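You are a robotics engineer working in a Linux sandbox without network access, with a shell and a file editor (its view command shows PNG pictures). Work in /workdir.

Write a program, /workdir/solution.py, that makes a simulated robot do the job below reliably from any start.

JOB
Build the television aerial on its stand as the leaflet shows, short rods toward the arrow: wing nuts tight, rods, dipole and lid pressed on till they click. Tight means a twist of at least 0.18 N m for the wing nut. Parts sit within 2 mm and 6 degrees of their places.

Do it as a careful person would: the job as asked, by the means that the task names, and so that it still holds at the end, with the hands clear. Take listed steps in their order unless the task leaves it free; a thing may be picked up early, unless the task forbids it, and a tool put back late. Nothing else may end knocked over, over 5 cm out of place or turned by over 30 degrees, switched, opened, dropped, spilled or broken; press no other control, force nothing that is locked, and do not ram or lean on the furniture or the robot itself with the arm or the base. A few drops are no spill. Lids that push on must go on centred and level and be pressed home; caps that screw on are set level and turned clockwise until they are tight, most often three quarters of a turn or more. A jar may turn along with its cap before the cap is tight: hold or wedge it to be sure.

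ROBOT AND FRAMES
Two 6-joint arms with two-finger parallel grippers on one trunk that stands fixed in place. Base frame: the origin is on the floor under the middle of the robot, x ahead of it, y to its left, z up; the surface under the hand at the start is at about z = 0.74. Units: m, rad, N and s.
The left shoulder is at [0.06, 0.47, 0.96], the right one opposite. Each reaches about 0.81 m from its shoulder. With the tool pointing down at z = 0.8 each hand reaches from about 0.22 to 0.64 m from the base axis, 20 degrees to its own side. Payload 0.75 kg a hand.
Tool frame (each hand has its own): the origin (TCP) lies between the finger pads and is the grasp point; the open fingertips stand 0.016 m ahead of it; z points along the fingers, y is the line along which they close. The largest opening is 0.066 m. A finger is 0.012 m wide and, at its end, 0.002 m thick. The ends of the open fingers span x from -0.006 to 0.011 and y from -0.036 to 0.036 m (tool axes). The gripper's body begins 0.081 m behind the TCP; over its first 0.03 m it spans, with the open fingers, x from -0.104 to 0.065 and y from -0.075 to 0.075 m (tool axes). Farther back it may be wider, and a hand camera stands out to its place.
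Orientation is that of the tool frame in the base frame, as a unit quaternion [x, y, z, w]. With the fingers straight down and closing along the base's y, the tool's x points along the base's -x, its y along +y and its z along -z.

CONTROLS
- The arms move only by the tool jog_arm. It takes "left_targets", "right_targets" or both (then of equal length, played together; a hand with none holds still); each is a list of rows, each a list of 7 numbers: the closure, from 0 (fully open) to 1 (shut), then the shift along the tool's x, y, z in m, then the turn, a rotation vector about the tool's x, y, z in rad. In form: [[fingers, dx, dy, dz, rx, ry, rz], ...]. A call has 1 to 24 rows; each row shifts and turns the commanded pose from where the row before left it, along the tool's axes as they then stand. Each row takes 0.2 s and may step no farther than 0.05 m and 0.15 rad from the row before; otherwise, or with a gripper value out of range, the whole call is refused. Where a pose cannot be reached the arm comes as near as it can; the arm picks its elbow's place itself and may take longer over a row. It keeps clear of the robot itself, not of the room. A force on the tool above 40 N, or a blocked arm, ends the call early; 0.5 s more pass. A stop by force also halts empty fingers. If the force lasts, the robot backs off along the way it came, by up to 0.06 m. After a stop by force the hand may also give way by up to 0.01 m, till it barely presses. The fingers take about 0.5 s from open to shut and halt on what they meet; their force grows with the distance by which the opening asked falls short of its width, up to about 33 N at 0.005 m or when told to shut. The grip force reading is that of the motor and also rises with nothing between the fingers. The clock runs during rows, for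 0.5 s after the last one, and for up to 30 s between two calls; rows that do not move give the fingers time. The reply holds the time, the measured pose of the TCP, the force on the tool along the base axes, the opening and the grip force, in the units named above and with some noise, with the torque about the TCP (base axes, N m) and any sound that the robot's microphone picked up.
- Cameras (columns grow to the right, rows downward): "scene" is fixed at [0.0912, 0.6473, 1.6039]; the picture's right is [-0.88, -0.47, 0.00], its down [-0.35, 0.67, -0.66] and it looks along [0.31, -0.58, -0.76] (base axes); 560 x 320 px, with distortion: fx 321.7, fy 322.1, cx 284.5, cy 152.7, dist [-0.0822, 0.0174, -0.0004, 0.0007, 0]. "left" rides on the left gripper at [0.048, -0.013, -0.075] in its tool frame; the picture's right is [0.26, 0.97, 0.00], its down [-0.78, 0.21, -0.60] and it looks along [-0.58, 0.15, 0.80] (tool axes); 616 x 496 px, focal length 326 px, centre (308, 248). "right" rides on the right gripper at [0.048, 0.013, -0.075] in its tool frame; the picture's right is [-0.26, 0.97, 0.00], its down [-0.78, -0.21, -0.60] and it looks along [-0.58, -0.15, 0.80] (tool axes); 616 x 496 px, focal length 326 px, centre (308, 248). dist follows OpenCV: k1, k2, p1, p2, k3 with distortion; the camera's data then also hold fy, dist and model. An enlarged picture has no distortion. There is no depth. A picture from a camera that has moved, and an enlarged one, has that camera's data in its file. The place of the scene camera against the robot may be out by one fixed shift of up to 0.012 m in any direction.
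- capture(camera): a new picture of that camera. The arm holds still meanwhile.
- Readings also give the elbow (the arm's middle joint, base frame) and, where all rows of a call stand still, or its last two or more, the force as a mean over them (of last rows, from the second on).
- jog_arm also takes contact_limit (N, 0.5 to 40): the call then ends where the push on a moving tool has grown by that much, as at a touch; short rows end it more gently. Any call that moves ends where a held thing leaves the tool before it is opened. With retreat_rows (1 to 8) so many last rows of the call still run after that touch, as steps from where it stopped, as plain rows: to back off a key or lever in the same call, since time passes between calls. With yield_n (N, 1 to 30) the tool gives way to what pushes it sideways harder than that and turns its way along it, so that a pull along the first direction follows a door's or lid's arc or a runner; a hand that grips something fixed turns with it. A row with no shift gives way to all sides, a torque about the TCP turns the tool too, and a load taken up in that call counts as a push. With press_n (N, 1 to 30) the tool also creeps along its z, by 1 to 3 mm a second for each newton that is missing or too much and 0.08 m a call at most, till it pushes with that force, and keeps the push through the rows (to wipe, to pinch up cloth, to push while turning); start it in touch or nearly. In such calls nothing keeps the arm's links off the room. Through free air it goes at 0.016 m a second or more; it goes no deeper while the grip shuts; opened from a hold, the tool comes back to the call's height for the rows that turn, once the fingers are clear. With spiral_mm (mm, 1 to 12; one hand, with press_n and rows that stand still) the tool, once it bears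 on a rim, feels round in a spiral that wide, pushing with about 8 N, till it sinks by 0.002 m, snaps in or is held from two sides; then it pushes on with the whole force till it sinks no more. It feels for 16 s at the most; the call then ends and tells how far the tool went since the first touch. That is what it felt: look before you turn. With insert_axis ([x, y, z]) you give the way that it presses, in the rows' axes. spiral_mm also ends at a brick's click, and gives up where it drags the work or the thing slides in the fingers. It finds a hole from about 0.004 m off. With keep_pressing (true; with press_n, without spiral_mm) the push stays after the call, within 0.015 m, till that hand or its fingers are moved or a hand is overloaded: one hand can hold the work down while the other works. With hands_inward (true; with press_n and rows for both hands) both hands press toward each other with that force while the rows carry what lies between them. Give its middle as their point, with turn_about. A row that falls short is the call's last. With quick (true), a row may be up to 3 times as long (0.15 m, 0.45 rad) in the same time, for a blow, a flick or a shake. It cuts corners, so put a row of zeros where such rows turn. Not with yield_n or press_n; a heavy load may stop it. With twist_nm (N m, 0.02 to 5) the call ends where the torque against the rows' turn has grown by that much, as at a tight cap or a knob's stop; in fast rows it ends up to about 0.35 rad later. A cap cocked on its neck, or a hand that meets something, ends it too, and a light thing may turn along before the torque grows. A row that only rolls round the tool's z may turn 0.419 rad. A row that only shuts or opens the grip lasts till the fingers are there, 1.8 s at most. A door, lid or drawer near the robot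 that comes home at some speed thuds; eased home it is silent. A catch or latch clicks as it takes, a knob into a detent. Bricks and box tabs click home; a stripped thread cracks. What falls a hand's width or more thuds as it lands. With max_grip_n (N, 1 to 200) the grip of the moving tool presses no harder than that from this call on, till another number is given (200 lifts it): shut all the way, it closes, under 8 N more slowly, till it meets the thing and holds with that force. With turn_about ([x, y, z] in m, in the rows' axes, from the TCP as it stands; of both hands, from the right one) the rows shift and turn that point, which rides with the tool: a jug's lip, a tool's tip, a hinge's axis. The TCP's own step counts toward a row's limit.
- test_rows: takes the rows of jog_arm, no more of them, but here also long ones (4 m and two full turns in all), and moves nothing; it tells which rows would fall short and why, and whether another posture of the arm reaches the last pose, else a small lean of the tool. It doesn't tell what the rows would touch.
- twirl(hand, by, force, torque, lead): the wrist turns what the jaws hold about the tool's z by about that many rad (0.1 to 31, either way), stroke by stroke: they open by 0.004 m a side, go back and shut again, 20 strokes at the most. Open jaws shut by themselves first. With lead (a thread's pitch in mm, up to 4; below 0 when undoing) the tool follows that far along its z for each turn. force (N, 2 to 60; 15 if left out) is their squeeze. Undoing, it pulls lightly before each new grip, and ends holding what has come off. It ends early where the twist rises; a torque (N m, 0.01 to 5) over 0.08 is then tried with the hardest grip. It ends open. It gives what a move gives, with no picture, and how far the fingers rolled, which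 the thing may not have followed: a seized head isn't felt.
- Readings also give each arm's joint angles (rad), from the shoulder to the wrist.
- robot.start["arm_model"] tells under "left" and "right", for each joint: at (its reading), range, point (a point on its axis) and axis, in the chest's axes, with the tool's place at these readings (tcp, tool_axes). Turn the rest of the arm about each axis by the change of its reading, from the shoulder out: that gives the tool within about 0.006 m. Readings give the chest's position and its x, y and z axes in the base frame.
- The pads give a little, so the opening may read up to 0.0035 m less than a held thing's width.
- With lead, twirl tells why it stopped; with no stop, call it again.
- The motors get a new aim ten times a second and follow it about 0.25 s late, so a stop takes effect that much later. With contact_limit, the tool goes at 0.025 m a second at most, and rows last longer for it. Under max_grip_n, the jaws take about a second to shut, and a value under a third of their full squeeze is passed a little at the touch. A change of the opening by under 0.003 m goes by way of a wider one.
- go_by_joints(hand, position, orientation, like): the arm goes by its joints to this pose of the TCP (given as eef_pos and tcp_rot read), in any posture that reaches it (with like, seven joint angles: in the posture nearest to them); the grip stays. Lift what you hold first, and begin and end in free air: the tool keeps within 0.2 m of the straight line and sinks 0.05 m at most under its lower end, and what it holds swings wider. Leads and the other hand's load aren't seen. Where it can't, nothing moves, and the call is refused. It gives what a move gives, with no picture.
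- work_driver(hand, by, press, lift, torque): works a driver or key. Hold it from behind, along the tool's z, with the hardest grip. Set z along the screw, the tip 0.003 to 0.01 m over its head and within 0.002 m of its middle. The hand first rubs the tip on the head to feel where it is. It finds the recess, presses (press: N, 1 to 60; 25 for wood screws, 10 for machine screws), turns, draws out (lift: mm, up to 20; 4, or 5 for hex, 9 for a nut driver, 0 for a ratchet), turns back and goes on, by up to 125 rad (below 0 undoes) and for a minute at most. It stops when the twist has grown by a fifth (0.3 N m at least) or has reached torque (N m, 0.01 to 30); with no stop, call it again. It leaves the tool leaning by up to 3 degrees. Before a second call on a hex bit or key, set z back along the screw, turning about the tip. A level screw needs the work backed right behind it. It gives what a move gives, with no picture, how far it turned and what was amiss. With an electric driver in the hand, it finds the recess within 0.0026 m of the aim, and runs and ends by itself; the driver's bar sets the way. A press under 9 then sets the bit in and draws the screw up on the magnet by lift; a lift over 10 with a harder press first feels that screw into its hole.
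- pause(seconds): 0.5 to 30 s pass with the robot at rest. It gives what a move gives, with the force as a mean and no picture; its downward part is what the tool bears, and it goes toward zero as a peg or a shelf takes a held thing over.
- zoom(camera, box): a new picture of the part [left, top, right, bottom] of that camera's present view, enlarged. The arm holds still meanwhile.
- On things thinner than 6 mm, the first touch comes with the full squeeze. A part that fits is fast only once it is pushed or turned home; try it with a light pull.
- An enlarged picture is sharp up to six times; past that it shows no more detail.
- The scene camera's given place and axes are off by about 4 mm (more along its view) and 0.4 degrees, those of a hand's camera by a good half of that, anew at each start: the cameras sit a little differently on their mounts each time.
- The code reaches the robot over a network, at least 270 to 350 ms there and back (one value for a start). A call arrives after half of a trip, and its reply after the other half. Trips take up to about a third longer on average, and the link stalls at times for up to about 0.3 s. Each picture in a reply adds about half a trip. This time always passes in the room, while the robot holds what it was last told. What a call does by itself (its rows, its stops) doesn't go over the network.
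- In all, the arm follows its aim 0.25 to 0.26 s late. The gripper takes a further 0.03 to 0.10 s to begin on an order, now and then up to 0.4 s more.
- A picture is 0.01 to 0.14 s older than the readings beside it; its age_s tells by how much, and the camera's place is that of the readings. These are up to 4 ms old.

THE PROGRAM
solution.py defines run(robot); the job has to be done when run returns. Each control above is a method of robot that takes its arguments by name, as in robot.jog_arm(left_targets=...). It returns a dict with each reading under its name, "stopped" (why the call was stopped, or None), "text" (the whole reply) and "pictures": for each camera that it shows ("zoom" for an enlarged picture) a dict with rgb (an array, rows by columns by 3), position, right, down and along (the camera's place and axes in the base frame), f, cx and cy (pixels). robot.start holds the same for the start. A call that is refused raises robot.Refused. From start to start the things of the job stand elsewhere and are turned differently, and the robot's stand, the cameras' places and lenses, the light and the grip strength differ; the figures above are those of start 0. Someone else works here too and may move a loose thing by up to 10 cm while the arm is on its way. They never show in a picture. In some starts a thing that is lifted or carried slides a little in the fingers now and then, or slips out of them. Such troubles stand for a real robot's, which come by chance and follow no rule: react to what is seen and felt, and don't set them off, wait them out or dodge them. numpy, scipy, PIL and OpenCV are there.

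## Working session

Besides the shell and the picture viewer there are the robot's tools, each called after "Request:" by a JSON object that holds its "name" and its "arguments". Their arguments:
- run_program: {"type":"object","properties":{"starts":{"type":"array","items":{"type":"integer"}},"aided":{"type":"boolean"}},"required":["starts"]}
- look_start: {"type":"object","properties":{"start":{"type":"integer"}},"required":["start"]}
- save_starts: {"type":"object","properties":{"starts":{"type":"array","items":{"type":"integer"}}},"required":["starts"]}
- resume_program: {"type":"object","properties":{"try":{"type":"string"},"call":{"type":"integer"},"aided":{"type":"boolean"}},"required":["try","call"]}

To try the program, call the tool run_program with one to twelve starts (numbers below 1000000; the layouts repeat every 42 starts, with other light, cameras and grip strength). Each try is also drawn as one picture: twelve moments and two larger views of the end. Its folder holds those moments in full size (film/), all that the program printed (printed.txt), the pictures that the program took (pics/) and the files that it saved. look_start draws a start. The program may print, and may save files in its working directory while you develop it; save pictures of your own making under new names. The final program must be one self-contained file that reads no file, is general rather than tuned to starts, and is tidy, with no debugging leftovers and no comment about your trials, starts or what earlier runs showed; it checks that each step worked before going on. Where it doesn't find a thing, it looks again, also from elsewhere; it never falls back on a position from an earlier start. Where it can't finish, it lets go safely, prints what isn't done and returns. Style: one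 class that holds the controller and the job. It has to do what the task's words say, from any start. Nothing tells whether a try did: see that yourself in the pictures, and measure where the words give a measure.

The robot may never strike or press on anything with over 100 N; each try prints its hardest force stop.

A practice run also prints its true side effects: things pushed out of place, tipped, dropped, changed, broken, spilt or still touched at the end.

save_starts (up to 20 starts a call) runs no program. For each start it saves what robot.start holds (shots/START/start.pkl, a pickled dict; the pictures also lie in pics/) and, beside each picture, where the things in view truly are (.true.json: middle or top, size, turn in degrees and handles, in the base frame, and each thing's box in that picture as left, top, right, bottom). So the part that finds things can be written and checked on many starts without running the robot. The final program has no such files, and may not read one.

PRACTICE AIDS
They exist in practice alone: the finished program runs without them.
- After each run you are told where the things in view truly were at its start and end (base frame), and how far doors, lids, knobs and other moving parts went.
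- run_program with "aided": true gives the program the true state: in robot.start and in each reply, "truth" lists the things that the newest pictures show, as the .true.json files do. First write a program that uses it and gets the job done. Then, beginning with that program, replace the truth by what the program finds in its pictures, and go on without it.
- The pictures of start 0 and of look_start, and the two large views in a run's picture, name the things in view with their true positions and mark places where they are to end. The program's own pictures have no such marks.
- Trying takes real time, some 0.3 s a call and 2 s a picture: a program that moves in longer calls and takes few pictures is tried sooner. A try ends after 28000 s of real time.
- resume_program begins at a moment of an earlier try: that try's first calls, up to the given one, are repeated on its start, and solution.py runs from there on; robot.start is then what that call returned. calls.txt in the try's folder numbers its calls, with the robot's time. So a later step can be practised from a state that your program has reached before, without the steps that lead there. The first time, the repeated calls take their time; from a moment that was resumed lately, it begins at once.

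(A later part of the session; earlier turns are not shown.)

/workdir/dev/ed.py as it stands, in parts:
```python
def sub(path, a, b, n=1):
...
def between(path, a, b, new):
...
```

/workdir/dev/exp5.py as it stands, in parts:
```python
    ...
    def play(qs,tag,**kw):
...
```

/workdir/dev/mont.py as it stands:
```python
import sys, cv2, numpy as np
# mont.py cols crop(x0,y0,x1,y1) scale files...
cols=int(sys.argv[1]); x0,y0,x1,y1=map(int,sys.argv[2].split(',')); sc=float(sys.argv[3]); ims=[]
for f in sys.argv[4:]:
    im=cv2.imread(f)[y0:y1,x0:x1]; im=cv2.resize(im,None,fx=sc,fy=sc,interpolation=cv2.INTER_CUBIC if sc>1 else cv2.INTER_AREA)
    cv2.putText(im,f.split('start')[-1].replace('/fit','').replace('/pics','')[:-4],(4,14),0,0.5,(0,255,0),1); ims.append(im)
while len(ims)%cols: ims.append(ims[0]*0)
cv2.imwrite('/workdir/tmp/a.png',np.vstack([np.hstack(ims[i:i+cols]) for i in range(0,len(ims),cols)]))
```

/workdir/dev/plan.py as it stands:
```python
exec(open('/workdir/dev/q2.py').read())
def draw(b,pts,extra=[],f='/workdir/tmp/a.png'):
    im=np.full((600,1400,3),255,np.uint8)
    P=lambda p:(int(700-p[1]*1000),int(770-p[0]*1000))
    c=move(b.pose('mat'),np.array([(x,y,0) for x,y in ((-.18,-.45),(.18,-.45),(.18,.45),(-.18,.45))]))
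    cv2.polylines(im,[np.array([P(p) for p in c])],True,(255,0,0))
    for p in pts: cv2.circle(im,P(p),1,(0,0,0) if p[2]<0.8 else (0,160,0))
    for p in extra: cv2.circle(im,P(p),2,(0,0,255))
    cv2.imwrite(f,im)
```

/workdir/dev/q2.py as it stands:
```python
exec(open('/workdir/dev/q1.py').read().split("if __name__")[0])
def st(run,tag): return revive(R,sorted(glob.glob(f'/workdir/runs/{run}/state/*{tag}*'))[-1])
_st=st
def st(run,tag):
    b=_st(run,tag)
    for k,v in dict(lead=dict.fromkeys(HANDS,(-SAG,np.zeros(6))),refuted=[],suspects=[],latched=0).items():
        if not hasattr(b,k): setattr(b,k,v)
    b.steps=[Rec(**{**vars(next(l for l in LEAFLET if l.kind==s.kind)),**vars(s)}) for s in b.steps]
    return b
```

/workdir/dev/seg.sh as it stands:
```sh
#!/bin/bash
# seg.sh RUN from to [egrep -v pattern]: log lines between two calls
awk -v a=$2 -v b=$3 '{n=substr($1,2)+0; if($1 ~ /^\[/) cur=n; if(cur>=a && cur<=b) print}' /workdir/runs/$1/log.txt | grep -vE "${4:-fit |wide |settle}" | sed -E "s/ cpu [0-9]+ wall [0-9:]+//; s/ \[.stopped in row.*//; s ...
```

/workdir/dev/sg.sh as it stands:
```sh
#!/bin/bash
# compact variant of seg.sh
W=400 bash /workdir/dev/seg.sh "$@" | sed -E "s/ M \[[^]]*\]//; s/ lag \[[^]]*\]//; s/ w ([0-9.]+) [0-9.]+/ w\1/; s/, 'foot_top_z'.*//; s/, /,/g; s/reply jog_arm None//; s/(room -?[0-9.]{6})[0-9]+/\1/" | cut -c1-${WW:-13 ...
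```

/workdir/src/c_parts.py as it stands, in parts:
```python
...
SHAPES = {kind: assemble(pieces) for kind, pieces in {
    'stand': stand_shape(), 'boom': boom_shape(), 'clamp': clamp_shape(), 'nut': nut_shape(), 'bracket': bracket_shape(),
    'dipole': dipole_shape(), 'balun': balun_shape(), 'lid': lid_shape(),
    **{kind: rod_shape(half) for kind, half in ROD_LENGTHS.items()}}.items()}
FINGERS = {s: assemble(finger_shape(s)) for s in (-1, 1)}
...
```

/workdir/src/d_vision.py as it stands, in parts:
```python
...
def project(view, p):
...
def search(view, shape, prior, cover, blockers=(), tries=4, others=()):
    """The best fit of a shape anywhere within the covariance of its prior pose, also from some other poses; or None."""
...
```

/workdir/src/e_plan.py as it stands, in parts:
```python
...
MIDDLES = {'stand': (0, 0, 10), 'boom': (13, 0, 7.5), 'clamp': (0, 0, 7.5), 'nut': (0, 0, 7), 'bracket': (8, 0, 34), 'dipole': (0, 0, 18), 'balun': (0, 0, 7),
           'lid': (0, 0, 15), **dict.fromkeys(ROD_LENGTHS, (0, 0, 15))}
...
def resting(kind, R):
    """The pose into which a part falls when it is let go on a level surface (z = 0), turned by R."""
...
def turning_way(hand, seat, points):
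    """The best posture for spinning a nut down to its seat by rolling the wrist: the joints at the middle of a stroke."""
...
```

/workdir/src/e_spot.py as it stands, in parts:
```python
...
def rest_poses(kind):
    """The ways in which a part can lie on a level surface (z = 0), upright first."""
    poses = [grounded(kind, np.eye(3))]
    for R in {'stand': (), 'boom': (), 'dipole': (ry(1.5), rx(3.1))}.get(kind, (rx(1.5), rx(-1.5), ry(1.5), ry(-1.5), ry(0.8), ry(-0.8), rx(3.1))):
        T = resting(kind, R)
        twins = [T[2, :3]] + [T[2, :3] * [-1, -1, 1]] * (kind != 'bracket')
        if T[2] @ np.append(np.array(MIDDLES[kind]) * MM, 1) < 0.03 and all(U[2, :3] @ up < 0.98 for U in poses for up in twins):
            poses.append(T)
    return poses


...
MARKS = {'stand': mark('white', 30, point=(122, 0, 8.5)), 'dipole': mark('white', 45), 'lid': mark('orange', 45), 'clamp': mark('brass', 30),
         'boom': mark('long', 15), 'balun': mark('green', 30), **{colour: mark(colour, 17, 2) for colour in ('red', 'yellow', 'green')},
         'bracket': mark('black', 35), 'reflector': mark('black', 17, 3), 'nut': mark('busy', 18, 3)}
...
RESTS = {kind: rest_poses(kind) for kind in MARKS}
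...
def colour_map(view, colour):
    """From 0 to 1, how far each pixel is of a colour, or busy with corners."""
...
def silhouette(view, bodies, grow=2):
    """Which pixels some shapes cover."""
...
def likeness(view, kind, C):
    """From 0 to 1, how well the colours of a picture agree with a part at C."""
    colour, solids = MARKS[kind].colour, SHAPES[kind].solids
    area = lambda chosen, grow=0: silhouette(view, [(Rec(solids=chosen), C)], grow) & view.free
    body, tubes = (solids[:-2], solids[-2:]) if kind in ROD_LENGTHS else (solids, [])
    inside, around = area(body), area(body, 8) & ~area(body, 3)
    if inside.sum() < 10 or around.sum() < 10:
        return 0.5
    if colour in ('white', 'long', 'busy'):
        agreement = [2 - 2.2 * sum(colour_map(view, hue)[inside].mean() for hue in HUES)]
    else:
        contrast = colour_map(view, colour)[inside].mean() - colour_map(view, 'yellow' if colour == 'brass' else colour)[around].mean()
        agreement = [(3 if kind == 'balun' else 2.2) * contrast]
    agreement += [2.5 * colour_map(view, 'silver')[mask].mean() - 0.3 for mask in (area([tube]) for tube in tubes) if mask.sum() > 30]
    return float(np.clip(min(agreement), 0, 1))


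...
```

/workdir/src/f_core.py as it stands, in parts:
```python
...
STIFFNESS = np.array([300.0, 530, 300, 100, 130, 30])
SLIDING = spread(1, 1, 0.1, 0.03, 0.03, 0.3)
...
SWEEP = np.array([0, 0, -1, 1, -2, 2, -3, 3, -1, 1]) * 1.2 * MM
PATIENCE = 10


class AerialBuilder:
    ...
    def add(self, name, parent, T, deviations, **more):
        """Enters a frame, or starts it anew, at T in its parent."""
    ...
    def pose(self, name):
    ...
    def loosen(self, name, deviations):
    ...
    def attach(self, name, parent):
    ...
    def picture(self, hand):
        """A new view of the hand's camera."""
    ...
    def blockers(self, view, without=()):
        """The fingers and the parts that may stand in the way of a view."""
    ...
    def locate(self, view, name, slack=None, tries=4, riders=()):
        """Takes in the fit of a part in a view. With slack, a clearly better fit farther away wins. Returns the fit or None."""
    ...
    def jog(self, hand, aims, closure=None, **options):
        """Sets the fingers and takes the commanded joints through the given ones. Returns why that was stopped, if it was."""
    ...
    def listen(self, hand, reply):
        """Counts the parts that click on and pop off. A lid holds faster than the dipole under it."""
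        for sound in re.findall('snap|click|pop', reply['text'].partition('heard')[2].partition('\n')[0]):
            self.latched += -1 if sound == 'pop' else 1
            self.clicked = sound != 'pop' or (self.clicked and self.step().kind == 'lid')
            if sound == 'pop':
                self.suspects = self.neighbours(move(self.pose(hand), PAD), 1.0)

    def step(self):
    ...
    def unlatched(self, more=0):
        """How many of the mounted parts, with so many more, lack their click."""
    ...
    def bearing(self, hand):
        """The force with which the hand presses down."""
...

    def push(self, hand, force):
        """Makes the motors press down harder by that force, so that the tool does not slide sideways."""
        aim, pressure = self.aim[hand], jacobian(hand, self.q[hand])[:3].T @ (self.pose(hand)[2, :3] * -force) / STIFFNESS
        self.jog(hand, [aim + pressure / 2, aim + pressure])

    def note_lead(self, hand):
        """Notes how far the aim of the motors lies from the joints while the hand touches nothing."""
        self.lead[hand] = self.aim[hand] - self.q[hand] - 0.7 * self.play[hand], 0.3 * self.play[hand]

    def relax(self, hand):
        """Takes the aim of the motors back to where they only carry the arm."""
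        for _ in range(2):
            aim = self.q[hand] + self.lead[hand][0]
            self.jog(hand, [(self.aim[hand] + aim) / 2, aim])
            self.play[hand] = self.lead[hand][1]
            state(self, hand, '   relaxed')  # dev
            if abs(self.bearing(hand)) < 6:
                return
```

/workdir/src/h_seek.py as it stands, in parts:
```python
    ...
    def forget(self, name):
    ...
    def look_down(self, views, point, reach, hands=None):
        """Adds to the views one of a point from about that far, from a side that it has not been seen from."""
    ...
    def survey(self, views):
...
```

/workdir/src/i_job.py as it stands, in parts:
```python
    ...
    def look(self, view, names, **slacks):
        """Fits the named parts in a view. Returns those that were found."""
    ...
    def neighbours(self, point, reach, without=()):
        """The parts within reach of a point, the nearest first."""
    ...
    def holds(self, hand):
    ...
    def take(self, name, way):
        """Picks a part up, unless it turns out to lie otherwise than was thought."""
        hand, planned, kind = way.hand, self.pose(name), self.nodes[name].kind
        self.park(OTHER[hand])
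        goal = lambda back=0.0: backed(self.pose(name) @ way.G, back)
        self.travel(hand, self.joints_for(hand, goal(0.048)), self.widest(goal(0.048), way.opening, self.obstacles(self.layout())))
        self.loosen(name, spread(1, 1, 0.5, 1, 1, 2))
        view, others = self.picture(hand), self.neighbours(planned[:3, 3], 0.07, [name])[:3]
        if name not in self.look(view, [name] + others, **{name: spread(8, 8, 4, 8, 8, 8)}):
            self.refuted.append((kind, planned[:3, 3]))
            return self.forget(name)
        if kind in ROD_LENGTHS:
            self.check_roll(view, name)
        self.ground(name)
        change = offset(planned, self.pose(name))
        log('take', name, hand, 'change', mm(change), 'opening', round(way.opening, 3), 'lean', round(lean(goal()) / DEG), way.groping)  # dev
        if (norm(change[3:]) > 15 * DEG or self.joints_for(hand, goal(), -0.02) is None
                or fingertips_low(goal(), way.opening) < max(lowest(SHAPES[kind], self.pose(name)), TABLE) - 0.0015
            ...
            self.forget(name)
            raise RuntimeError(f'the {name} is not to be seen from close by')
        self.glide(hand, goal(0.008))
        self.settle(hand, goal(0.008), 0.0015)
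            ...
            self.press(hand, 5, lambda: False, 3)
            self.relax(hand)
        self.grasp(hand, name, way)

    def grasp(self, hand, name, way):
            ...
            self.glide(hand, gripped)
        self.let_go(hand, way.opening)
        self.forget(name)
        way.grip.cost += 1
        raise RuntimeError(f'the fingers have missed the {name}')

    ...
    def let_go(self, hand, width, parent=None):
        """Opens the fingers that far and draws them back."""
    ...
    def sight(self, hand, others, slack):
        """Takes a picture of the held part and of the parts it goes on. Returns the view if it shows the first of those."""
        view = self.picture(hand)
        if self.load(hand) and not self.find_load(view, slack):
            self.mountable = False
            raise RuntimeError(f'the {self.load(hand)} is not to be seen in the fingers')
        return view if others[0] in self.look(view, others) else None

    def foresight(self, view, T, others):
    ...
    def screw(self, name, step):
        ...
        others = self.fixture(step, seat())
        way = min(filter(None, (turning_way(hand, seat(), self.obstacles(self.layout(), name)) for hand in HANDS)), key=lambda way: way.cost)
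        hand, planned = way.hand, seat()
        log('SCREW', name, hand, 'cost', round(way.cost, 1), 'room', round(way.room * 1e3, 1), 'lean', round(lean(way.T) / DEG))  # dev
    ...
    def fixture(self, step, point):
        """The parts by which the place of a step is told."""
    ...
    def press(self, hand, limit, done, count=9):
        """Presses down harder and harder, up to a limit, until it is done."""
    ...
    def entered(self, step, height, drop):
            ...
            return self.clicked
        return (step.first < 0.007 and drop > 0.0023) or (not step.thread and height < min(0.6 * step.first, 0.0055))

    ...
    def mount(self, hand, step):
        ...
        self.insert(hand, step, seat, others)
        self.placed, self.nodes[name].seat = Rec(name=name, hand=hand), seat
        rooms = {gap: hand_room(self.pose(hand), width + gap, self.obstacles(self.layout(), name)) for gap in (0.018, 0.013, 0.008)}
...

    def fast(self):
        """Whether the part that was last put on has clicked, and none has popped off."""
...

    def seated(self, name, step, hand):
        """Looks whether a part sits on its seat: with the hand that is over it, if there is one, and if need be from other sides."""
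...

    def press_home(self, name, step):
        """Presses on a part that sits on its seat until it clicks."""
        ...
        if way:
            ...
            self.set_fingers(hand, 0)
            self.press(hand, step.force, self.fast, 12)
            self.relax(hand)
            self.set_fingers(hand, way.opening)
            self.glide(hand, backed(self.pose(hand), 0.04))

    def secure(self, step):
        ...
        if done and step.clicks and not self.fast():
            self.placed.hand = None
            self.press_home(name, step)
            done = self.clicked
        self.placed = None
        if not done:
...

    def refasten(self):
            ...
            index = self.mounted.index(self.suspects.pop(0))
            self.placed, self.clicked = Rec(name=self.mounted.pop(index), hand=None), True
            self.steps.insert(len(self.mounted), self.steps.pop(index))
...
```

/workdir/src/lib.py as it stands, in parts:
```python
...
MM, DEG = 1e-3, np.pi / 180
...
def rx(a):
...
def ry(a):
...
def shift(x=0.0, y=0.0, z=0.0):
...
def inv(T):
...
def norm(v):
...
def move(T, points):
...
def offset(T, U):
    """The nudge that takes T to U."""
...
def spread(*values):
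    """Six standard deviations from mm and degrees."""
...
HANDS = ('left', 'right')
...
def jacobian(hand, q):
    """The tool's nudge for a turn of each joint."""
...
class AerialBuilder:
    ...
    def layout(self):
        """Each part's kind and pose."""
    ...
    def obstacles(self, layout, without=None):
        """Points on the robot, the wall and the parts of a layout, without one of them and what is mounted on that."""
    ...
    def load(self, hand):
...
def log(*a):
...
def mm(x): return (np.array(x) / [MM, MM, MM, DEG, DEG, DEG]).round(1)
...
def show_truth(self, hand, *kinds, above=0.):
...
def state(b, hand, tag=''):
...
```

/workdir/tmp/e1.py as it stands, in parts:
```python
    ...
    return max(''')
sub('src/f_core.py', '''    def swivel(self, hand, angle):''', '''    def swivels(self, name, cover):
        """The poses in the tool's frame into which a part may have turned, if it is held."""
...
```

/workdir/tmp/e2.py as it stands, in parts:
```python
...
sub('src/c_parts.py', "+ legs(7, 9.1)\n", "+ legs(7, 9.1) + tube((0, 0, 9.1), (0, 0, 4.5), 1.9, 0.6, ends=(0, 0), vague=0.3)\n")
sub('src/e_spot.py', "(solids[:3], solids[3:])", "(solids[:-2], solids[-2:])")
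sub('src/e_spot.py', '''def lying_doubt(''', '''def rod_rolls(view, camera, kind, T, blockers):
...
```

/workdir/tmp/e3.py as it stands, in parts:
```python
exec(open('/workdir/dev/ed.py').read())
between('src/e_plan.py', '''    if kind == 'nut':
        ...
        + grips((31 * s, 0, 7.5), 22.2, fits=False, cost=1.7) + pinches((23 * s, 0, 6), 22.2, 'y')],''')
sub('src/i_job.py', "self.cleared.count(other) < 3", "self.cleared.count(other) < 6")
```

```bash
cd /workdir && python3 - <<'EOF'
import glob,re,numpy as np
Z={'bracket':884,'clamp':844,'boom':0,'balun':870,'lid':872}
R={}
for f in sorted(glob.glob('/workdir/runs/03[5-7]_start*/log.txt')):
    L=open(f).read().split('\n')
    for i,l in enumerate(L):
        m=re.search(r'\[(\d+)\] PECK (bracket|clamp|boom|balun|lid) \[.*?\] \[(.*?)\]',l)
        if m:
            o=np.array(m[3].split(),float); t=re.search(r"centre': \[.*?, .*?, (.*?)\]",L[i+1]); F=re.search(r'F \[.*?, .*?, (.*?)\]',L[i-1])
            R.setdefault(m[2],[]).append((float(o[2]),round(float(t[1])*1e3-Z[m[2]]) if t else None,round(float(F[1])) if F else None))
for k,v in R.items(): print(k,' '.join(f'{a}/{b}/{c}' for a,b,c in sorted(v,key=lambda x:x[0])))
EOF
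```

```text
boom -0.9/846/8 -0.8/846/11 -0.8/846/9 -0.3/846/9 -0.3/846/10 -0.3/846/13 -0.3/846/8 -0.3/846/12 -0.2/846/7 -0.2/846/8 -0.1/846/8 -0.1/846/12 -0.1/846/12 -0.1/846/11 -0.0/846/8 -0.0/846/8 -0.0/846/9 0.0/846/9 -0.0/846/8 0.1/846/13 0.2/846/9 0.2/846/8 0.4/846/9 0.4/846/8 0.6/846/5 0.7/846/9 0.8/846/11 1.3/846/11 1.8/848/7 2.6/846/10 3.8/846/11 21.2/858/8 21.4/859/10 25.0/870/2 25.1/865/8 25.5/873/10 25.5/872/7 25.6/873/10 25.6/873/8 25.7/872/8 25.8/873/4 25.9/873/8 26.0/873/10 26.0/873/7 26.0/873/7 26.0/873/12 26.0/873/7 26.1/873/4 26.1/873/9 26.1/873/11 26.2/872/9 26.2/874/6 26.2/873/7 26.3/872/8 26.3/874/7 26.3/872/7 26.3/873/8 26.4/872/10 26.4/873/11 26.4/873/7 26.4/872/2 26.4/872/12 26.5/873/5 26.5/873/10 26.6/873/7 26.6/873/5 26.6/872/10 26.6/872/6 26.6/872/7 26.6/873/6 26.6/873/4 26.6/873/5 26.6/873/6 26.7/873/6 26.7/873/6 26.8/873/10 26.8/873/6 26.8/873/7 26.8/873/8 26.9/873/8 26.9/872/3 27.0/873/9 27.0/873/8 27.1/873/8 27.1/873/6 27.1/873/4 27.1/873/12 27.2/873/8 27.2/873/5 27.2/872/9 27.3/873/5 27.3/873/8 27.3/873/6 27.4/873/9 27.4/873/7 27.5/872/5 27.6/874/6
clamp -1.2/0/7 -1.1/0/10 -0.7/0/6 -0.7/0/7 -0.7/0/10 -0.5/0/8 -0.5/0/8 -0.5/0/15 -0.4/0/13 -0.4/0/8 -0.3/0/10 -0.3/0/10 -0.2/0/13 -0.2/0/7 -0.1/0/8 -0.1/1/11 -0.1/0/14 0.2/1/10 0.2/0/8 0.2/0/11 0.2/0/9 0.3/0/6 0.3/0/8 0.3/0/7 0.7/0/8 0.8/0/7 0.9/1/8 1.4/1/7 1.9/2/5 6.3/6/2 9.0/9/4 9.6/9/8 9.7/12/9 9.8/10/7 10.3/11/10 10.3/11/7 10.3/11/10 10.3/12/10 10.4/11/10 10.5/11/8 10.5/11/8 10.6/11/15 10.8/11/12 10.8/11/8 10.9/12/6 10.9/11/12 10.9/11/8 10.9/12/9 11.0/11/9 11.0/11/8 11.0/12/8 11.1/11/9 11.1/12/8 11.1/12/9 11.1/12/6 11.2/11/10 11.3/12/8 11.3/12/8 11.3/9/8 11.3/11/8 11.4/12/8 11.4/12/8 11.4/12/9 11.5/12/7 11.5/12/6 11.5/12/8 11.6/11/7 11.7/11/7 11.8/12/9 11.8/12/9 11.8/12/7 11.8/12/4 11.9/12/9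 11.9/12/6 12.0/11/9 12.0/11/9 12.0/12/9 12.1/12/9 12.1/12/8 12.1/12/8 12.1/12/4 12.2/12/8 12.2/12/10 12.3/12/7 12.5/12/10 12.6/12/8
bracket -5.0/-5/1 -3.2/0/10 -2.5/1/8 -1.9/0/11 -1.6/1/8 -1.5/1/9 -1.3/1/9 -1.2/0/10 -1.1/0/14 -0.8/0/8 -0.7/1/8 -0.7/0/10 -0.7/1/9 -0.5/0/7 -0.4/0/9 -0.4/0/9 -0.4/0/8 -0.3/0/9 -0.2/0/13 0.0/1/10 0.1/1/8 0.2/1/10 0.3/1/9 0.7/1/7 1.5/1/10 1.6/2/13 2.5/1/12 3.0/1/10 4.6/9/9 6.5/10/19 7.3/11/8 7.8/6/8 8.5/11/10 8.9/10/7 9.1/10/11 9.3/10/8 9.4/10/12 9.8/11/11 11.1/8/8 13.9/11/8 14.1/11/13 14.8/12/10 15.2/11/10 15.6/11/14
balun -0.8/0/8 -0.4/0/8 -0.3/0/10 -0.3/0/7 -0.2/0/9 -0.1/0/4 0.0/0/8 0.1/1/13 0.3/0/7 0.6/0/9 0.6/1/7 0.9/1/7 1.1/1/8 1.1/0/9 1.1/1/12 1.5/1/8 1.5/0/8 1.7/1/7 1.7/0/7 2.1/1/9 2.8/0/7 3.0/-9/8 4.7/4/8 4.8/5/7 4.9/-4/7 5.0/5/10 5.0/5/7 5.2/4/8 5.2/5/9 5.2/5/8 5.2/6/8 5.5/6/8 5.5/5/7 5.5/6/8 5.7/5/8 5.7/6/8 5.8/1/10 5.8/5/8 6.0/5/7 6.0/5/8 6.3/5/7 6.6/6/8 6.7/6/7 6.9/-2/7 6.9/6/9 7.1/7/11 7.2/6/8 7.2/6/9 7.3/6/7 7.3/6/8 7.3/7/4 7.6/6/7
lid -5.9/-13/24 -5.4/-13/26 -5.3/5/30 -4.5/-13/24 -3.5/12/12 -1.8/-10/13 -1.7/0/27 -1.7/0/26 -1.7/0/14 -1.6/0/21 0.2/0/26 0.5/0/17 0.6/0/18 0.8/0/14 1.1/1/6 1.5/2/5 2.0/1/6 2.2/1/2 2.4/1/3 2.4/2/4 2.4/1/2 2.6/2/3 3.2/2/1 3.4/4/2 4.8/6/14 4.8/6/26 4.8/5/9 4.9/6/28 5.0/6/8 5.2/6/26 5.3/6/25 5.3/6/27 5.3/6/9 5.4/6/29 5.4/6/8 5.4/5/8 5.5/6/25 5.5/6/26 5.6/6/26 5.6/6/8 6.3/6/9 6.3/6/9 6.4/6/10 6.5/4/9 6.5/6/28 7.2/6/10 7.8/9/26 8.1/9/30 8.2/9/26 8.7/9/25 9.8/11/30 10.4/11/27 10.4/11/25 10.4/11/26 10.5/11/30
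```

```bash
cd /workdir && WW=170 bash dev/sg.sh 037_start10 120 330 "fit |wide |vantages|spot|settle|lower|relaxed|doubt|PECK|TRUTH|in hand|push" | cut -c1-170 | head -70
```

```text
[121] travel left 28 spare 0.0 0 [27. 30.]
[124] travel left 9 spare 0.0 0 [30. 30.]
[126] LAYOUT ['nut 3'] 
 lid [472.3 -199.1 746.7] yaw 4.0 up [-0.4 0.3] 
 dipole [403.3 -127.7 746.1] yaw 179.8 up [-0.1 -0.4] 
 stand [509.5 17.3 748.2] yaw -90.1 up [-0.1 -0.] 
 red 1 [388.4 -309.3 747.5] yaw -90.2 up [0.3 0.3] 
 red 2 [471.9 -391.6 747.3] yaw -91.0 up [0.6 0.2] 
 yellow 1 [388.9 -356.4 747.2] yaw -89.9 up [-0.8 0.1] 
 yellow 2 [617.9 -141.3 745.9] yaw -10.0 up [-0.2 -0.5] 
 clamp [583.9 85.6 748.2] yaw 90.9 up [-0.3 0.] 
 green 1 [307.7 -449.5 741.2] yaw -20.9 up [-2.3 2.1] 
 green 2 [526. -471.5 740.3] yaw -82.9 up [-1.4 0.3] 
 balun [564.9 -297.6 747.6] yaw 24.9 up [-0.7 0.2] 
 reflector 1 [495.7 441.6 746.4] yaw -90.3 up [-0.2 0.] 
 reflector 2 [495.5 346.3 745.9] yaw 89.8 up [0.2 -0.1] 
 reflector 3 [495.5 393.7 746.5] yaw -90.4 up [-0.1 -0.1] 
 bracket [404.8 234. 747.9] yaw -90.0 up [-0.1 -0.2] 
 boom [333.8 27.9 747.6] yaw -90.2 up [1. -0.5] 
 nut 1 [613.7 190.1 746.8] yaw 95.3 up [-0.6 -0.6] 
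 nut 2 [283.5 62.3 745.4] yaw -73.9 up [-57. 5.3]
[126] CHECKPOINT survey t 472.7
[126] WAY boom left 3.8 direct (0,0)
[126] CLEARING clamp left (10,0)
[126] travel left 25 spare 0.0 2 [30. 30.]
[129] take clamp left change [-0.2 0.3 0.3 0.3 0.1 0.] opening 0.039 lean 32 False
[135] grasp error [-1.2 1.8 -0.9 -0.3 -0.3 -0.5]
[138] gripped F [0.4,-0.1,0.4] w0.0218 tool [580.4 94.4 765.8]
[140] travel left 49 spare 0.0 11 [7. 15.]
[141] reply jog_arm stopped in row 9 (left hand): the held thing left the tool
[141] SETBACK RuntimeError('the hand was stopped on its way') 
[141] travel left 4 spare 0.0 0 [30. 30.]
[143] travel left 11 spare 0.0 0 [30. 30.]
[145] accepted clamp 0.76 [623.3 98.1 723.2] yaw 99.2 up [-11.2 18.2] 1 low 709
[145] accepted clamp 0.78 [621.2 104.1 737.1] yaw 102.3 up [-23.1 -0.5] 1 low 730
[145] accepted clamp 0.74 [620.6 99.3 725.2] yaw -80.3 up [-11.1 16.2] 1 low 712
[145] travel left 9 spare 0.0 0 [30. 25.]
[147] travel left 5 spare 0.0 0 [26. 30.]
[149] accepted clamp 1.92 [614.9 105.2 760.9] yaw 77.1 up [1.2 -0.] 3 low 748
[149] travel left 16 spare 0.0 0 [30. 30.]
[151] travel left 8 spare 0.0 0 [30. 30.]
[153] WAY boom left 3.5 direct (0,0)
[153] CLEARING clamp left (10,0)
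[153] travel left 26 spare 0.0 4 [30. 29.]
[156] take clamp left change [-1.3 -0.3 0.3 0.3 0.1 -0.2] opening 0.04 lean 30 False
[160] grasp error [0.6 -0.1 -0. -0.3 0.1 -0.1]
[163] gripped F [-4.8,3.0,1.4] w0.0218 tool [607.6 129.3 765.7]
[165] travel left 29 spare 0.0 11 [9. 19.]
[168] SET DOWN clamp True False [571.7 292.6 786.] yaw -110.0 up [28.6 49.6] lean 61
[173] travel left 11 spare -0.4 25 [21. 30.]
[175] travel left 5 spare 0.0 0 [30. 30.]
[177] travel left 7 spare 0.0 0 [30. 30.]
[179] travel left 5 spare 0.0 0 [30. 30.]
[181] accepted clamp 0.4 [500.9 483.1 746.6] yaw 178.9 up [-0.9 1.] 1 low 746
[181] travel left 18 spare 0.0 2 [30. 30.]
[183] travel left 9 spare 0.0 0 [30. 30.]
[185] WAY boom left 3.6 direct (0,0)
[185] travel left 31 spare 0.0 1 [30. 30.]
[188] take boom left change [-0.6 0.7 -0.3 0.8 -0.4 0.1] opening 0.029 lean 24 False
[195] grasp error [-2.1 0.8 -0.9 -0.1 -0.1 -0.]
[196] gripped F [-3.3,3.2,1.4] w0.0141 tool [330.4 30. 765.3]
[198] mount boom left cost 1.6 ['stand']
[198] travel left 41 spare -0.5 85 [6. 12.]
[201] travel left 15 spare 0.0 4 [11. 12.]
[205] CHECKPOINT hover boom t 679.3
[302] CHECKPOINT set boom t 795.9
[303] PLACED boom True [0.7 0.6 0.6 -0.6 -0.3 0.] False 0
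[304] CHECKPOINT done boom t 795.9
[304] WAY clamp left 2.5 direct (0,0)
[304] travel left 34 spare 0.0 7 [25. 21.]
```

```bash
cd /workdir && WW=170 bash dev/sg.sh 037_start10 304 322 "vantages|spot|settle|lower|relaxed|doubt|PECK|TRUTH|in hand|push|travel" | cut -c1-150 | head; python3 dev/pv.py 037_start10 2 1 0,0,616,496 179 306 >/dev/null; sed -n 100,216p src/h_seek.py
```

```text
[304] CHECKPOINT done boom t 795.9
[304] WAY clamp left 2.5 direct (0,0)
[307] fit clamp BAD score 0.17 odd 0.6 share 1.00 away [-12.9 2.1 2.3 -0.4 -0.9 1.2]
[307] wide clamp ok score 0.28 odd 19.9 share 0.94 away [2.9 24.7 4. 0.2 -32.1 1.2]
[307] fit reflector 1 ok score 0.71 odd 4.2 share 0.86 away [1.8 -0.1 1.2 -0.4 0. 0.2]
[307] take clamp left change [3.1 22.8 2.9 0.2 -31.8 1.1] opening 0.036 lean 63 False
[307] WAY clamp left 10.9 staged (0,8)
[310] fit clamp BAD score 0.11 odd 2.4 share 0.88 away [2.2 0.8 0.7 -0.6 -0.3 0.8]
[310] wide clamp ok score 0.41 odd 11.1 share 0.69 away [-7.5 1.4 -5.2 -5.3 23.7 2.8]
[310] fit reflector 1 ok score 0.70 odd 1.1 share 1.00 away [0. 0.8 -0.4 0.2 -0.1 0.]
    def accept(self, option):
        """Enters a part that was found, unless another thing is in its place or it turns out to float or to be sunk."""
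        kind, name = option.kind, self.missing(option.kind)[0]
        if distance(SHAPES[kind], move(inv(option.T), self.obstacles(self.layout()))) < -0.002:
            return False
        self.enter(name, kind, option.T)
        for view in [option.seen_in] + option.views:
            self.locate(view, name, tries=0 if view is option.seen_in else 3)
        log('accepted', name, round(option.evidence, 2), brief(self.pose(name)), len(option.views), 'low', round(lowest(SHAPES[kind], self.pose(name)) * 1e3))  # dev
        if not option.close and not TABLE - 0.007 < lowest(SHAPES[kind], self.pose(name)) < MAT + 0.007:
            self.nodes[name].kind = None
            return False
        self.ground(name)
        return True

    def explain(self, views, spot, kinds):
        """The part of those kinds, and its pose, that accounts best for a spot, and whether that is beyond doubt; or None.

        The boom's row of holes looks alike in several poses, so those next to the best are weighed too."""
        view, camera, options = spot.view, self.pose(spot.view.camera), []
        for kind in filter(self.missing, kinds):
            poses = matches(view, camera, kind, guesses(spot, camera, kind, view.free), view.blockers)
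            options += [self.weigh(views, kind, T, view) for T in poses]
        for _ in range(4 if options and 'boom' in kinds else 0):
            twins = [max(options, key=lambda option: option.evidence).T @ twin for twin in BOOM_TWINS]
            options += [self.weigh(views, 'boom', T, view) for T in twins if all(norm((T - o.T) @ [0.1, 0, 0, 1]) > 0.012 for o in options)]
        log('  spot', (spot.place[:2] * 1e3).round(), view.camera, round(spot.rank, 2), [f'{o.kind} {o.evidence:.2f} t{tilt(o.T) / DEG:.0f}' for o in options])  # dev
        if not options:
            return None
        best, *rivals = sorted(options, key=lambda option: -option.evidence)
        plain = tilt(best.T) < 0.5 and all(rival.evidence < (0.65 if best.kind == 'boom' else 0.8) * best.evidence for rival in rivals)
        best.sure = best.evidence > (0.55 if best.kind == 'boom' else 0.3) and (plain or best.close)
        return best

    def recognise(self, views, patience, only=None):
        """Enters those of the missing parts that the views show clearly, or only those that catch the eye in some of them.

        Returns the spots that are left to explain, the most promising first."""
        left = []
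        for kinds in FAMILIES:
            tried, failures, spots = [], 0, self.spots(views, kinds, only)
            while spots and failures < patience:
                spot = spots.pop(0)
                if sum(norm(other.place - spot.place) < 0.02 for other in tried) < 2:
                    best = self.explain(views, spot, kinds)
                    tried.append(spot)
                    if best and best.sure and self.accept(best):
                        spots = self.spots(views, kinds, only)
                    else:
                        failures += 1
                        spot.rank += 4 * max(best.evidence, 0) if best else 0
                        left.append(spot)
            left += spots
        return sorted(left, key=lambda spot: -spot.rank)

    def lacking(self):
        return [name for kind in MARKS for name in self.missing(kind)]

    def look_down(self, views, point, reach, hands=None):
        """Adds to the views one of a point from about that far, from a side that it has not been seen from."""
        cameras = [self.pose(view.camera) for view in views]
        avoid = [T[:3, 2] for T in cameras if norm(T[:3, 3] + reach * T[:3, 2] - point) < 0.09]
        for hand in hands or HANDS[::1 if point[1] > 0 else -1]:
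            if not self.load(hand):
                self.park(OTHER[hand])
                lookout = self.lookout(hand, point, reach, avoid)
                if lookout:
                    self.travel(hand, lookout.q, OPENING)
                    views.append(self.keep(self.picture(hand), len(views), reach < 0.26))
                    return

    def survey(self, views):
        for hand in HANDS:
            for x, y in SURVEY:
                self.look_down(views, np.array([x, y * SIDE[hand], MAT]), 0.34, [hand])

    def examine(self, views, spots, count):
        """Takes a close look at the most promising of the spots, until nothing is missing."""
        seen = []
        for spot in spots:
            if len(seen) < count and any(map(self.missing, spot.kinds)) and all(norm(spot.place - place) > 0.05 for place in seen):
                seen.append(spot.place)
                before = len(views)
                for _ in range(2):
                    self.look_down(views, spot.place, 0.2)
                self.recognise(views, 3, views[before:])

    def seek(self, kind=None):
        """Looks for the missing parts: near the place where one was lost, and if that yields none of the kind that is needed,
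        all over the table and once more from other sides."""
        views, place, self.lost_at = [], self.lost_at, None
        if place is not None:
            for _ in range(2):
                self.look_down(views, np.append(place[:2], MAT), 0.3)
            self.examine(views, self.recognise(views, 6), 2)
        for _ in range(2):
            if self.lacking() and not (kind and self.loose(kind)):
                self.survey(views)
                if not self.layout():
                    self.find_mat(views)
                self.dump_views(views)  # dev
                self.examine(views, self.recognise(views, 10), 8)
        if kind and not self.loose(kind):
            raise RuntimeError(f'no {kind} is to be found')

    def find_stand(self):
        """Looks for the stand after it has been pushed out of its place."""
        views = []
        self.loosen('stand', 8 * SLIDING)
        for _ in range(2):
            self.look_down(views, self.pose('stand')[:3, 3], 0.33)
        if not [view for view in views if self.locate_work(view, spread(25, 25, 0.1, 0.03, 0.03, 6))]:
            raise RuntimeError('the stand is not to be found')
        self.shifted = False

    def find_mat(self, views):
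        """Finds the mat as the rectangle of its size that holds the most blue, and lines the views up on its outline."""
```

View /workdir/tmp/a.png

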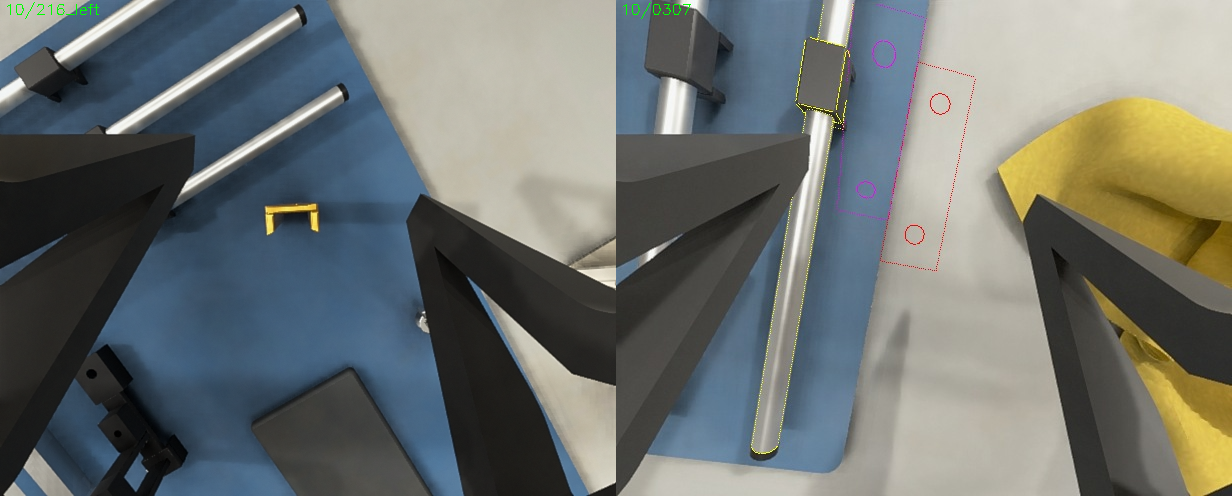

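```bash
cd /workdir && cat > tmp/x5.py <<'EOF'
exec(open('/workdir/dev/plan.py').read())
import glob
for n in (0,1,2,5,7,9,10,12,14,15,17,19):
    try:
        b=st(f'037_start{n}','survey'); d=pickle.load(open(f'/workdir/runs/037_start{n}/survey.pkl','rb'))
    except Exception as e: print(n,e); continue
    if 'clamp' not in b.layout(): continue
    T=b.pose('clamp'); out=[]
    for k,s in enumerate(d['shots']):
        if f'view {k}' not in b.nodes or norm(s['q'])==0: continue
        v=Rec(rgb=s['rgb'],f=s['f'],c=s['c'],size=np.array([616,496]))
        eye=inv(b.nodes[s['hand']+' camera'].T); v.fingers=[(FINGERS[j],eye@shift(y=j*s['width']/2)) for j in(-1,1)]
        v.free=~silhouette(v,v.fingers,4); C=inv(b.pose(f'view {k}'))@T
        f=search(v,SHAPES['clamp'],C,np.diag(spread(3,3,3,3,3,3)**2),v.fingers)
        if f and f.score>0.3:
            m=silhouette(v,[(SHAPES['clamp'],f.C)],1)&v.free
            if m.sum()>200: out.append((round(float(colour_map(v,'yellow')[m].mean()),2),round(likeness(v,'clamp',f.C),1)))
    print(n,out)
for kind in MARKS:
    poses=[]
    for R in (rx(1.5), rx(-1.5), ry(1.5), ry(-1.5), ry(0.8), ry(-0.8), rx(3.1)):
        T=resting(kind,R); h=T[2]@np.append(np.array(MIDDLES[kind])*MM,1)
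        if 0.03<=h<0.045 and kind not in('stand',): poses.append((round(h*1e3),T[2,:3].round(1).tolist()))
    print(kind,len(RESTS[kind]),poses)
EOF
python3 tmp/x5.py
```

```text
0 [(0.89, 1.0), (0.63, 1.0), (0.37, 1.0), (0.66, 1.0)]
1 []
2 [(0.9, 1.0), (0.82, 1.0), (0.91, 1.0), (0.39, 1.0)]
5 [(0.64, 1.0), (0.15, 1.0), (0.77, 1.0), (0.75, 1.0), (0.8, 1.0)]
7 [(0.88, 1.0), (0.81, 1.0), (0.77, 1.0), (0.76, 1.0), (0.83, 1.0)]
9 [(0.84, 1.0), (0.81, 1.0), (0.79, 1.0), (0.24, 0.8)]
10 []
12 [(0.89, 1.0), (0.9, 1.0)]
14 [(0.86, 1.0), (0.87, 1.0), (0.77, 1.0), (0.85, 1.0), (0.76, 1.0)]
15 [(0.83, 1.0), (0.78, 1.0), (0.91, 1.0), (0.79, 1.0), (0.9, 1.0), (0.85, 1.0), (0.89, 1.0), (0.86, 1.0), (0.83, 1.0), (0.92, 1.0), (0.85, 1.0), (0.87, 1.0), (0.9, 1.0), (0.9, 1.0), (0.79, 1.0), (0.82, 1.0), (0.75, 1.0)]
17 [(0.82, 1.0), (0.74, 1.0), (0.9, 1.0), (0.56, 1.0)]
19 [(0.81, 1.0)]
stand 1 []
dipole 3 []
lid 4 []
clamp 3 [(38, [-1.0, 0.0, -0.0]), (38, [1.0, 0.0, -0.0])]
boom 1 []
balun 4 []
red 3 []
yellow 3 []
green 3 []
bracket 4 [(40, [-1.0, -0.0, 0.1]), (34, [-0.0, 0.0, 1.0]), (34, [0.0, 0.0, 1.0])]
reflector 3 []
nut 3 []
```

```bash
cd /workdir && cat > tmp/e4.py <<'EOF'
exec(open('/workdir/dev/ed.py').read())
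sub('src/e_spot.py', "* MM, 1) < 0.03 and", "* MM, 1) < 0.042 and")
sub('src/e_spot.py', "        agreement = [(3 if kind == 'balun' else 2.2) * contrast]\n",
"        agreement = [(3 if kind == 'balun' else 2.2) * contrast, 12 * colour_map(view, 'yellow' if colour == 'brass' else colour)[inside].mean()]\n")
between('src/i_job.py', "        view, others = self.picture(hand), self.neighbours(planned", "            self.refuted.append", '''        view = self.picture(hand)
        self.look(view, self.neighbours(planned[:3, 3], 0.07, [name])[:3])
        found, view.free = self.locate(view, name, spread(8, 8, 4, 8, 8, 8)), ~silhouette(view, self.blockers(view, [name]))
        log('   likeness', name, found and (round(found.score, 2), round(likeness(view, kind, found.C), 2)))  # dev
        if not found or found.score * likeness(view, kind, found.C) < 0.08:
''')
sub('src/i_job.py', '''        self.let_go(hand, way.opening)
        self.forget(name)
''', '''        self.refuted += [(self.nodes[name].kind, self.pose(name)[:3, 3])] * (not self.holds(hand))
        self.let_go(hand, way.opening)
        self.forget(name)
''')
sub('src/i_job.py', "height < min(0.6 * step.first, 0.0055))", "height < min(0.6 * step.first, 0.004))")
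sub('src/i_job.py', '''        way = min(filter(None, (turning_way(hand, seat(), self.obstacles(self.layout(), name)) for hand in HANDS)), key=lambda way: way.cost)
''', '''        ways = [turning_way(hand, seat(), self.obstacles(self.layout(), name)) for hand in HANDS]
        if not any(ways):
            raise RuntimeError(f'there is no room to turn the {name}')
        way = min(filter(None, ways), key=lambda way: way.cost)
''')
# seated
between('src/i_job.py', "    def seated(self", "    def press_home(", '''    def off_seat(self, view, name, step):
        """How far off its seat a view shows a part, or None. It is also sought farther away, but cannot lie below its seat."""
        seat = self.nodes[name].seat
        self.loosen('stand', 2 * SLIDING)
        self.add(name, step.on, seat, spread(1, 1, 2, 2, 2, 2))
        self.look(view, self.fixture(step, self.pose(name)[:3, 3]))
        for slack in (spread(4, 4, 6, 6, 6, 6), None):
            self.add(name, step.on, seat, spread(1, 1, 2, 2, 2, 2))
            found = self.locate(view, name, slack)
            if offset(seat, self.nodes[name].T)[2] > -0.002:
                break
        return offset(seat, self.nodes[name].T) if found else None

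    def seated(self, name, step, hand):
        """Looks whether a part sits on its seat: with the hand that is over it, if there is one, and if need be from other sides.

        The balun's shiny can is hard to measure, but its pocket leaves it little play."""
        views, place = [self.picture(hand)] if hand else [], (self.pose(step.on) @ self.nodes[name].seat)[:3, 3]
        aside, above, turn_limit = (0.008, 0.004, 12) if step.kind == 'balun' else (0.0022, 0.007, 6) if step.clicks else (0.003, 0.005, 6)
        for k in range(3):
            if len(views) <= k:
                self.look_down(views, place, 0.18)
            off = self.off_seat(views[k], name, step) if len(views) > k else None
            log('PLACED', name, off is not None, off is not None and mm(off), self.clicked, self.unlatched(1)); show_truth(self, hand, step.kind, above=0.8)  # dev
            if step.clicks and self.fast():
                return True
            if off is not None:
                return norm(off[:2]) < aside and off[2] < above and norm(off[3:]) < turn_limit * DEG
        self.forget(name)
        return False

''')
sub('src/i_job.py', '''            self.press(hand, step.force, self.fast, 12)
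            self.relax(hand)
''', '''            self.press(hand, step.force, self.fast, 12)
            self.relax(hand, HOLD_DOWN)
''')
sub('src/i_job.py', '''            self.placed.hand = None
            self.press_home(name, step)
            done = self.clicked
''', '''            self.placed.hand, self.placed.presses = None, self.placed.presses + 1
            self.press_home(name, step)
            done = self.clicked
            if not done and self.placed.presses < (5 if name == 'dipole' else 2):
                return
''')
sub('src/i_job.py', "Rec(name=name, hand=hand), seat", "Rec(name=name, hand=hand, presses=0), seat")
sub('src/i_job.py', "Rec(name=self.mounted.pop(index), hand=None), True", "Rec(name=self.mounted.pop(index), hand=None, presses=0), True")
sub('src/i_job.py', '''        self.relax(hand)
        self.attach(name, parent)
''', '''        self.relax(hand, HOLD_DOWN * bool(parent and self.clicked))
        self.attach(name, parent)
''')
sub('src/f_core.py', "PATIENCE = 10\n", "HOLD_DOWN, PATIENCE = 5, 10\n")
between('src/f_core.py', "    def push(self", "    def note_lead(", '''    def pressure(self, hand, force):
        """By how much the motors have to aim beyond the joints to press down with that force, so that the tool does not slide sideways."""
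        return jacobian(hand, self.q[hand])[:3].T @ (self.pose(hand)[2, :3] * -force) / STIFFNESS

    def push(self, hand, force):
        self.jog(hand, [self.aim[hand] + self.pressure(hand, force * share) for share in (0.5, 1)])

''')
between('src/f_core.py', "    def relax(self", None, '''    def relax(self, hand, force=0):
        """Takes the aim of the motors back to where they only carry the arm, and press down with that force."""
        for _ in range(2):
            aim = self.q[hand] + self.lead[hand][0] + self.pressure(hand, force)
            self.jog(hand, [(self.aim[hand] + aim) / 2, aim])
            self.play[hand] = self.lead[hand][1]
            state(self, hand, '   relaxed')  # dev
            if abs(self.bearing(hand) - force) < 6:
                return
''')
sub('src/f_core.py', "            self.latched += -1 if sound == 'pop' else 1\n", "            self.latched = max(self.latched + (-1 if sound == 'pop' else 1), 0)\n")
EOF
python3 tmp/e4.py && ./src/mk.sh t12.py && python3 dev/lint.py; python3 - <<'EOF'
import json,glob
for n in (10,0,7):
    S=set()
    for f in glob.glob(f'/workdir/shots/{n}/pics/*.true.json'):
        d=json.load(open(f)); d=d if isinstance(d,list) else d.get('things',d)
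        S|={(t['name'],tuple(t['centre']),t.get('tilt')) for t in d if 'nut' in t['name']}
    print(n,S)
EOF
grep -E "accepted nut|LAYOUT|survey t" runs/037_start{10,0,7}/log.txt | cut -c10-130; grep -h "survey t" runs/037_start*/log.txt | awk '{printf "%s ",$5}'
```

```text
unused globals ['from_truth', 'json', 'sys']
double []
unknown attrs {'checkpoint', 'trace_fit', 'dump_views'} clash set() unused {'build', '__init__'}
10 {('wing nut', (0.286, 0.152, 0.752), 42), ('wing nut', (0.276, 0.06, 0.747), 90), ('wing nut', (0.613, 0.187, 0.756), 0)}
0 {('wing nut', (0.574, 0.254, 0.756), 0), ('wing nut', (0.638, 0.113, 0.756), 0), ('wing nut', (0.391, 0.447, 0.747), 90)}
7 {('wing nut', (0.636, 0.433, 0.756), 0), ('wing nut', (0.542, 0.537, 0.747), 90), ('wing nut', (0.486, 0.437, 0.756), 0)}
start10/log.txt:[29] accepted nut 1 0.66 [613.8 191.5 746.6] yaw 96.4 up [-2.5 -5.9] 2 low 746
start10/log.txt:[39] accepted nut 2 1.66 [283.5  62.3 745.4] yaw -73.9 up [-57.    5.3] 7 low 738
start10/log.txt:[126] LAYOUT ['nut 3'] 
start10/log.txt:[126] CHECKPOINT survey t 472.7 cpu 175 wall 05:27:14
start10/log.txt:[1001] accepted nut 2 1.28 [366.6 116.6 741.1] yaw 137.4 up [30.2 48.7] 3 low 734
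start10/log.txt:[1035] accepted nut 2 0.57 [396.7  88.3 740. ] yaw 154.6 up [1.7 8.6] 1 low 739
start0/log.txt:[29] accepted nut 1 0.55 [584.1 250.1 746.7] yaw 32.6 up [-1.2  0.9] 4 low 747
start0/log.txt:[29] accepted nut 2 0.43 [648.4 107.6 746.5] yaw 114.1 up [-8.7 -1.8] 2 low 745
start0/log.txt:[43] accepted nut 3 0.56 [399.  436.9 743.2] yaw 165.1 up [ 0.4 57.1] 3 low 736
start0/log.txt:[47] LAYOUT [] 
start0/log.txt:[47] CHECKPOINT survey t 157.6 cpu 96 wall 05:17:35
start0/log.txt:[1132] accepted nut 1 1.33 [395.6 439.6 743.7] yaw 1.7 up [  9.1 -56.5] 3 low 737
start0/log.txt:[1157] accepted nut 1 0.63 [403.7 459.4 744. ] yaw 29.9 up [ 39.3 -38.5] 3 low 734
start0/log.txt:[1187] accepted nut 1 0.5 [382.3 170.9 747. ] yaw 99.6 up [-0.4 -0.5] 1 low 747
start7/log.txt:[29] accepted nut 1 1.28 [484.2 443.4 751. ] yaw 98.5 up [-0.1 -1.4] 4 low 751
start7/log.txt:[29] accepted nut 2 0.49 [634.2 440.5 749.7] yaw 171.0 up [ 0.2 -0.3] 1 low 750
start7/log.txt:[39] accepted nut 3 0.96 [538.3 533.7 748. ] yaw 159.1 up [ 5.9 56. ] 3 low 739
start7/log.txt:[39] LAYOUT [] 
start7/log.txt:[39] CHECKPOINT survey t 136.7 cpu 89 wall 05:16:53
start7/log.txt:[485] accepted nut 3 0.65 [379.6 244.8 740.6] yaw 117.7 up [-3.3  3.3] 1 low 740
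157.6 470.5 472.7 144.6 126.0 309.8 76.2 132.3 78.5 167.7 136.7 133.1 
```

```bash
cd /workdir && cat > tmp/x6.py <<'EOF'
exec(open('/workdir/dev/plan.py').read())
b=st('037_start10','survey'); d=pickle.load(open('/workdir/runs/037_start10/survey.pkl','rb')); ims=[]
p=np.array([0.293,0.154,0.752])
for k,s in enumerate(d['shots']):
    v=Rec(rgb=s['rgb'],f=s['f'],c=s['c'],size=np.array([616,496])); q=move(inv(b.pose(f'view {k}')),p); u=project(v,q).astype(int)
    if (u>30).all() and (u<v.size-30).all():
        im=cv2.resize(s['rgb'][u[1]-30:u[1]+30,u[0]-30:u[0]+30,::-1],None,fx=3,fy=3,interpolation=cv2.INTER_CUBIC); cv2.putText(im,f"{k} {s['close']:d} {norm(q):.2f}",(2,12),0,0.45,(0,0,255)); ims.append(im)
ims=ims[:12]; cv2.imwrite('/workdir/tmp/a.png',np.hstack(ims)); print(len(d['shots']),len(ims))
print([T[2,:3].round(2) for T in RESTS['nut']])
EOF
python3 tmp/x6.py; grep -E "spot \[2[89].\. +1[456]" runs/037_start10/log.txt | head -8 | cut -c1-120
```

```text
18 9
[array([0., 0., 1.]), array([-0.25,  0.97, -0.  ]), array([ 0., -0., -1.])]
[29]   spot [286. 159.] view 2 1.33 ['nut -0.10 t5', 'nut -0.05 t102']
[29]   spot [280. 152.] view 0 1.32 ['nut -0.05 t22', 'nut -0.14 t90']
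[35]   spot [284. 154.] view 12 1.46 ['nut -0.27 t6']
[35]   spot [286. 151.] view 13 1.41 []
[39]   spot [286. 160.] view 14 1.58 ['nut -0.28 t10']
[39]   spot [285. 156.] view 15 1.57 ['nut -0.72 t167']
[46]   spot [282. 142.] view 17 1.51 ['nut -1.02 t98']
[95]   spot [288. 157.] view 14 1.62 ['nut -0.48 t8', 'nut -1.49 t176']
```

View /workdir/tmp/a.png

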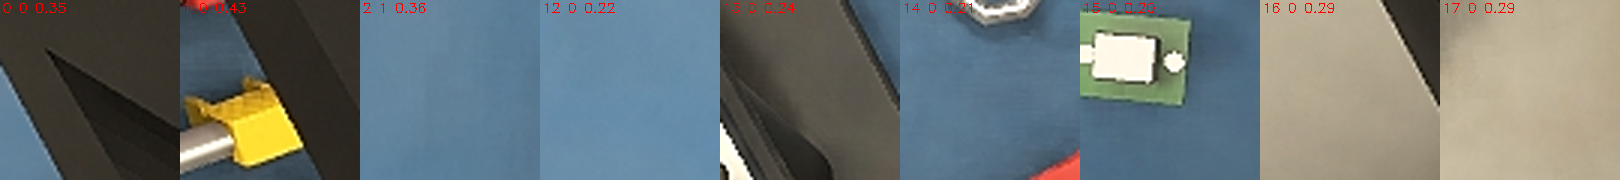

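```bash
cd /workdir && python3 dev/pv.py 037_start10 4 1.6 210,150,430,350 33 35 37 39 >/dev/null; ls runs/037_start10/pics | sed -n '30,44p' | tr '\n' ' '
```

```text
041_right.png 048_left.json 048_left.png 050_left.json 050_left.png 053_left.json 053_left.png 055_left.json 055_left.png 062_left.json 062_left.png 064_left.json 064_left.png 068_left.json 068_left.png 
```

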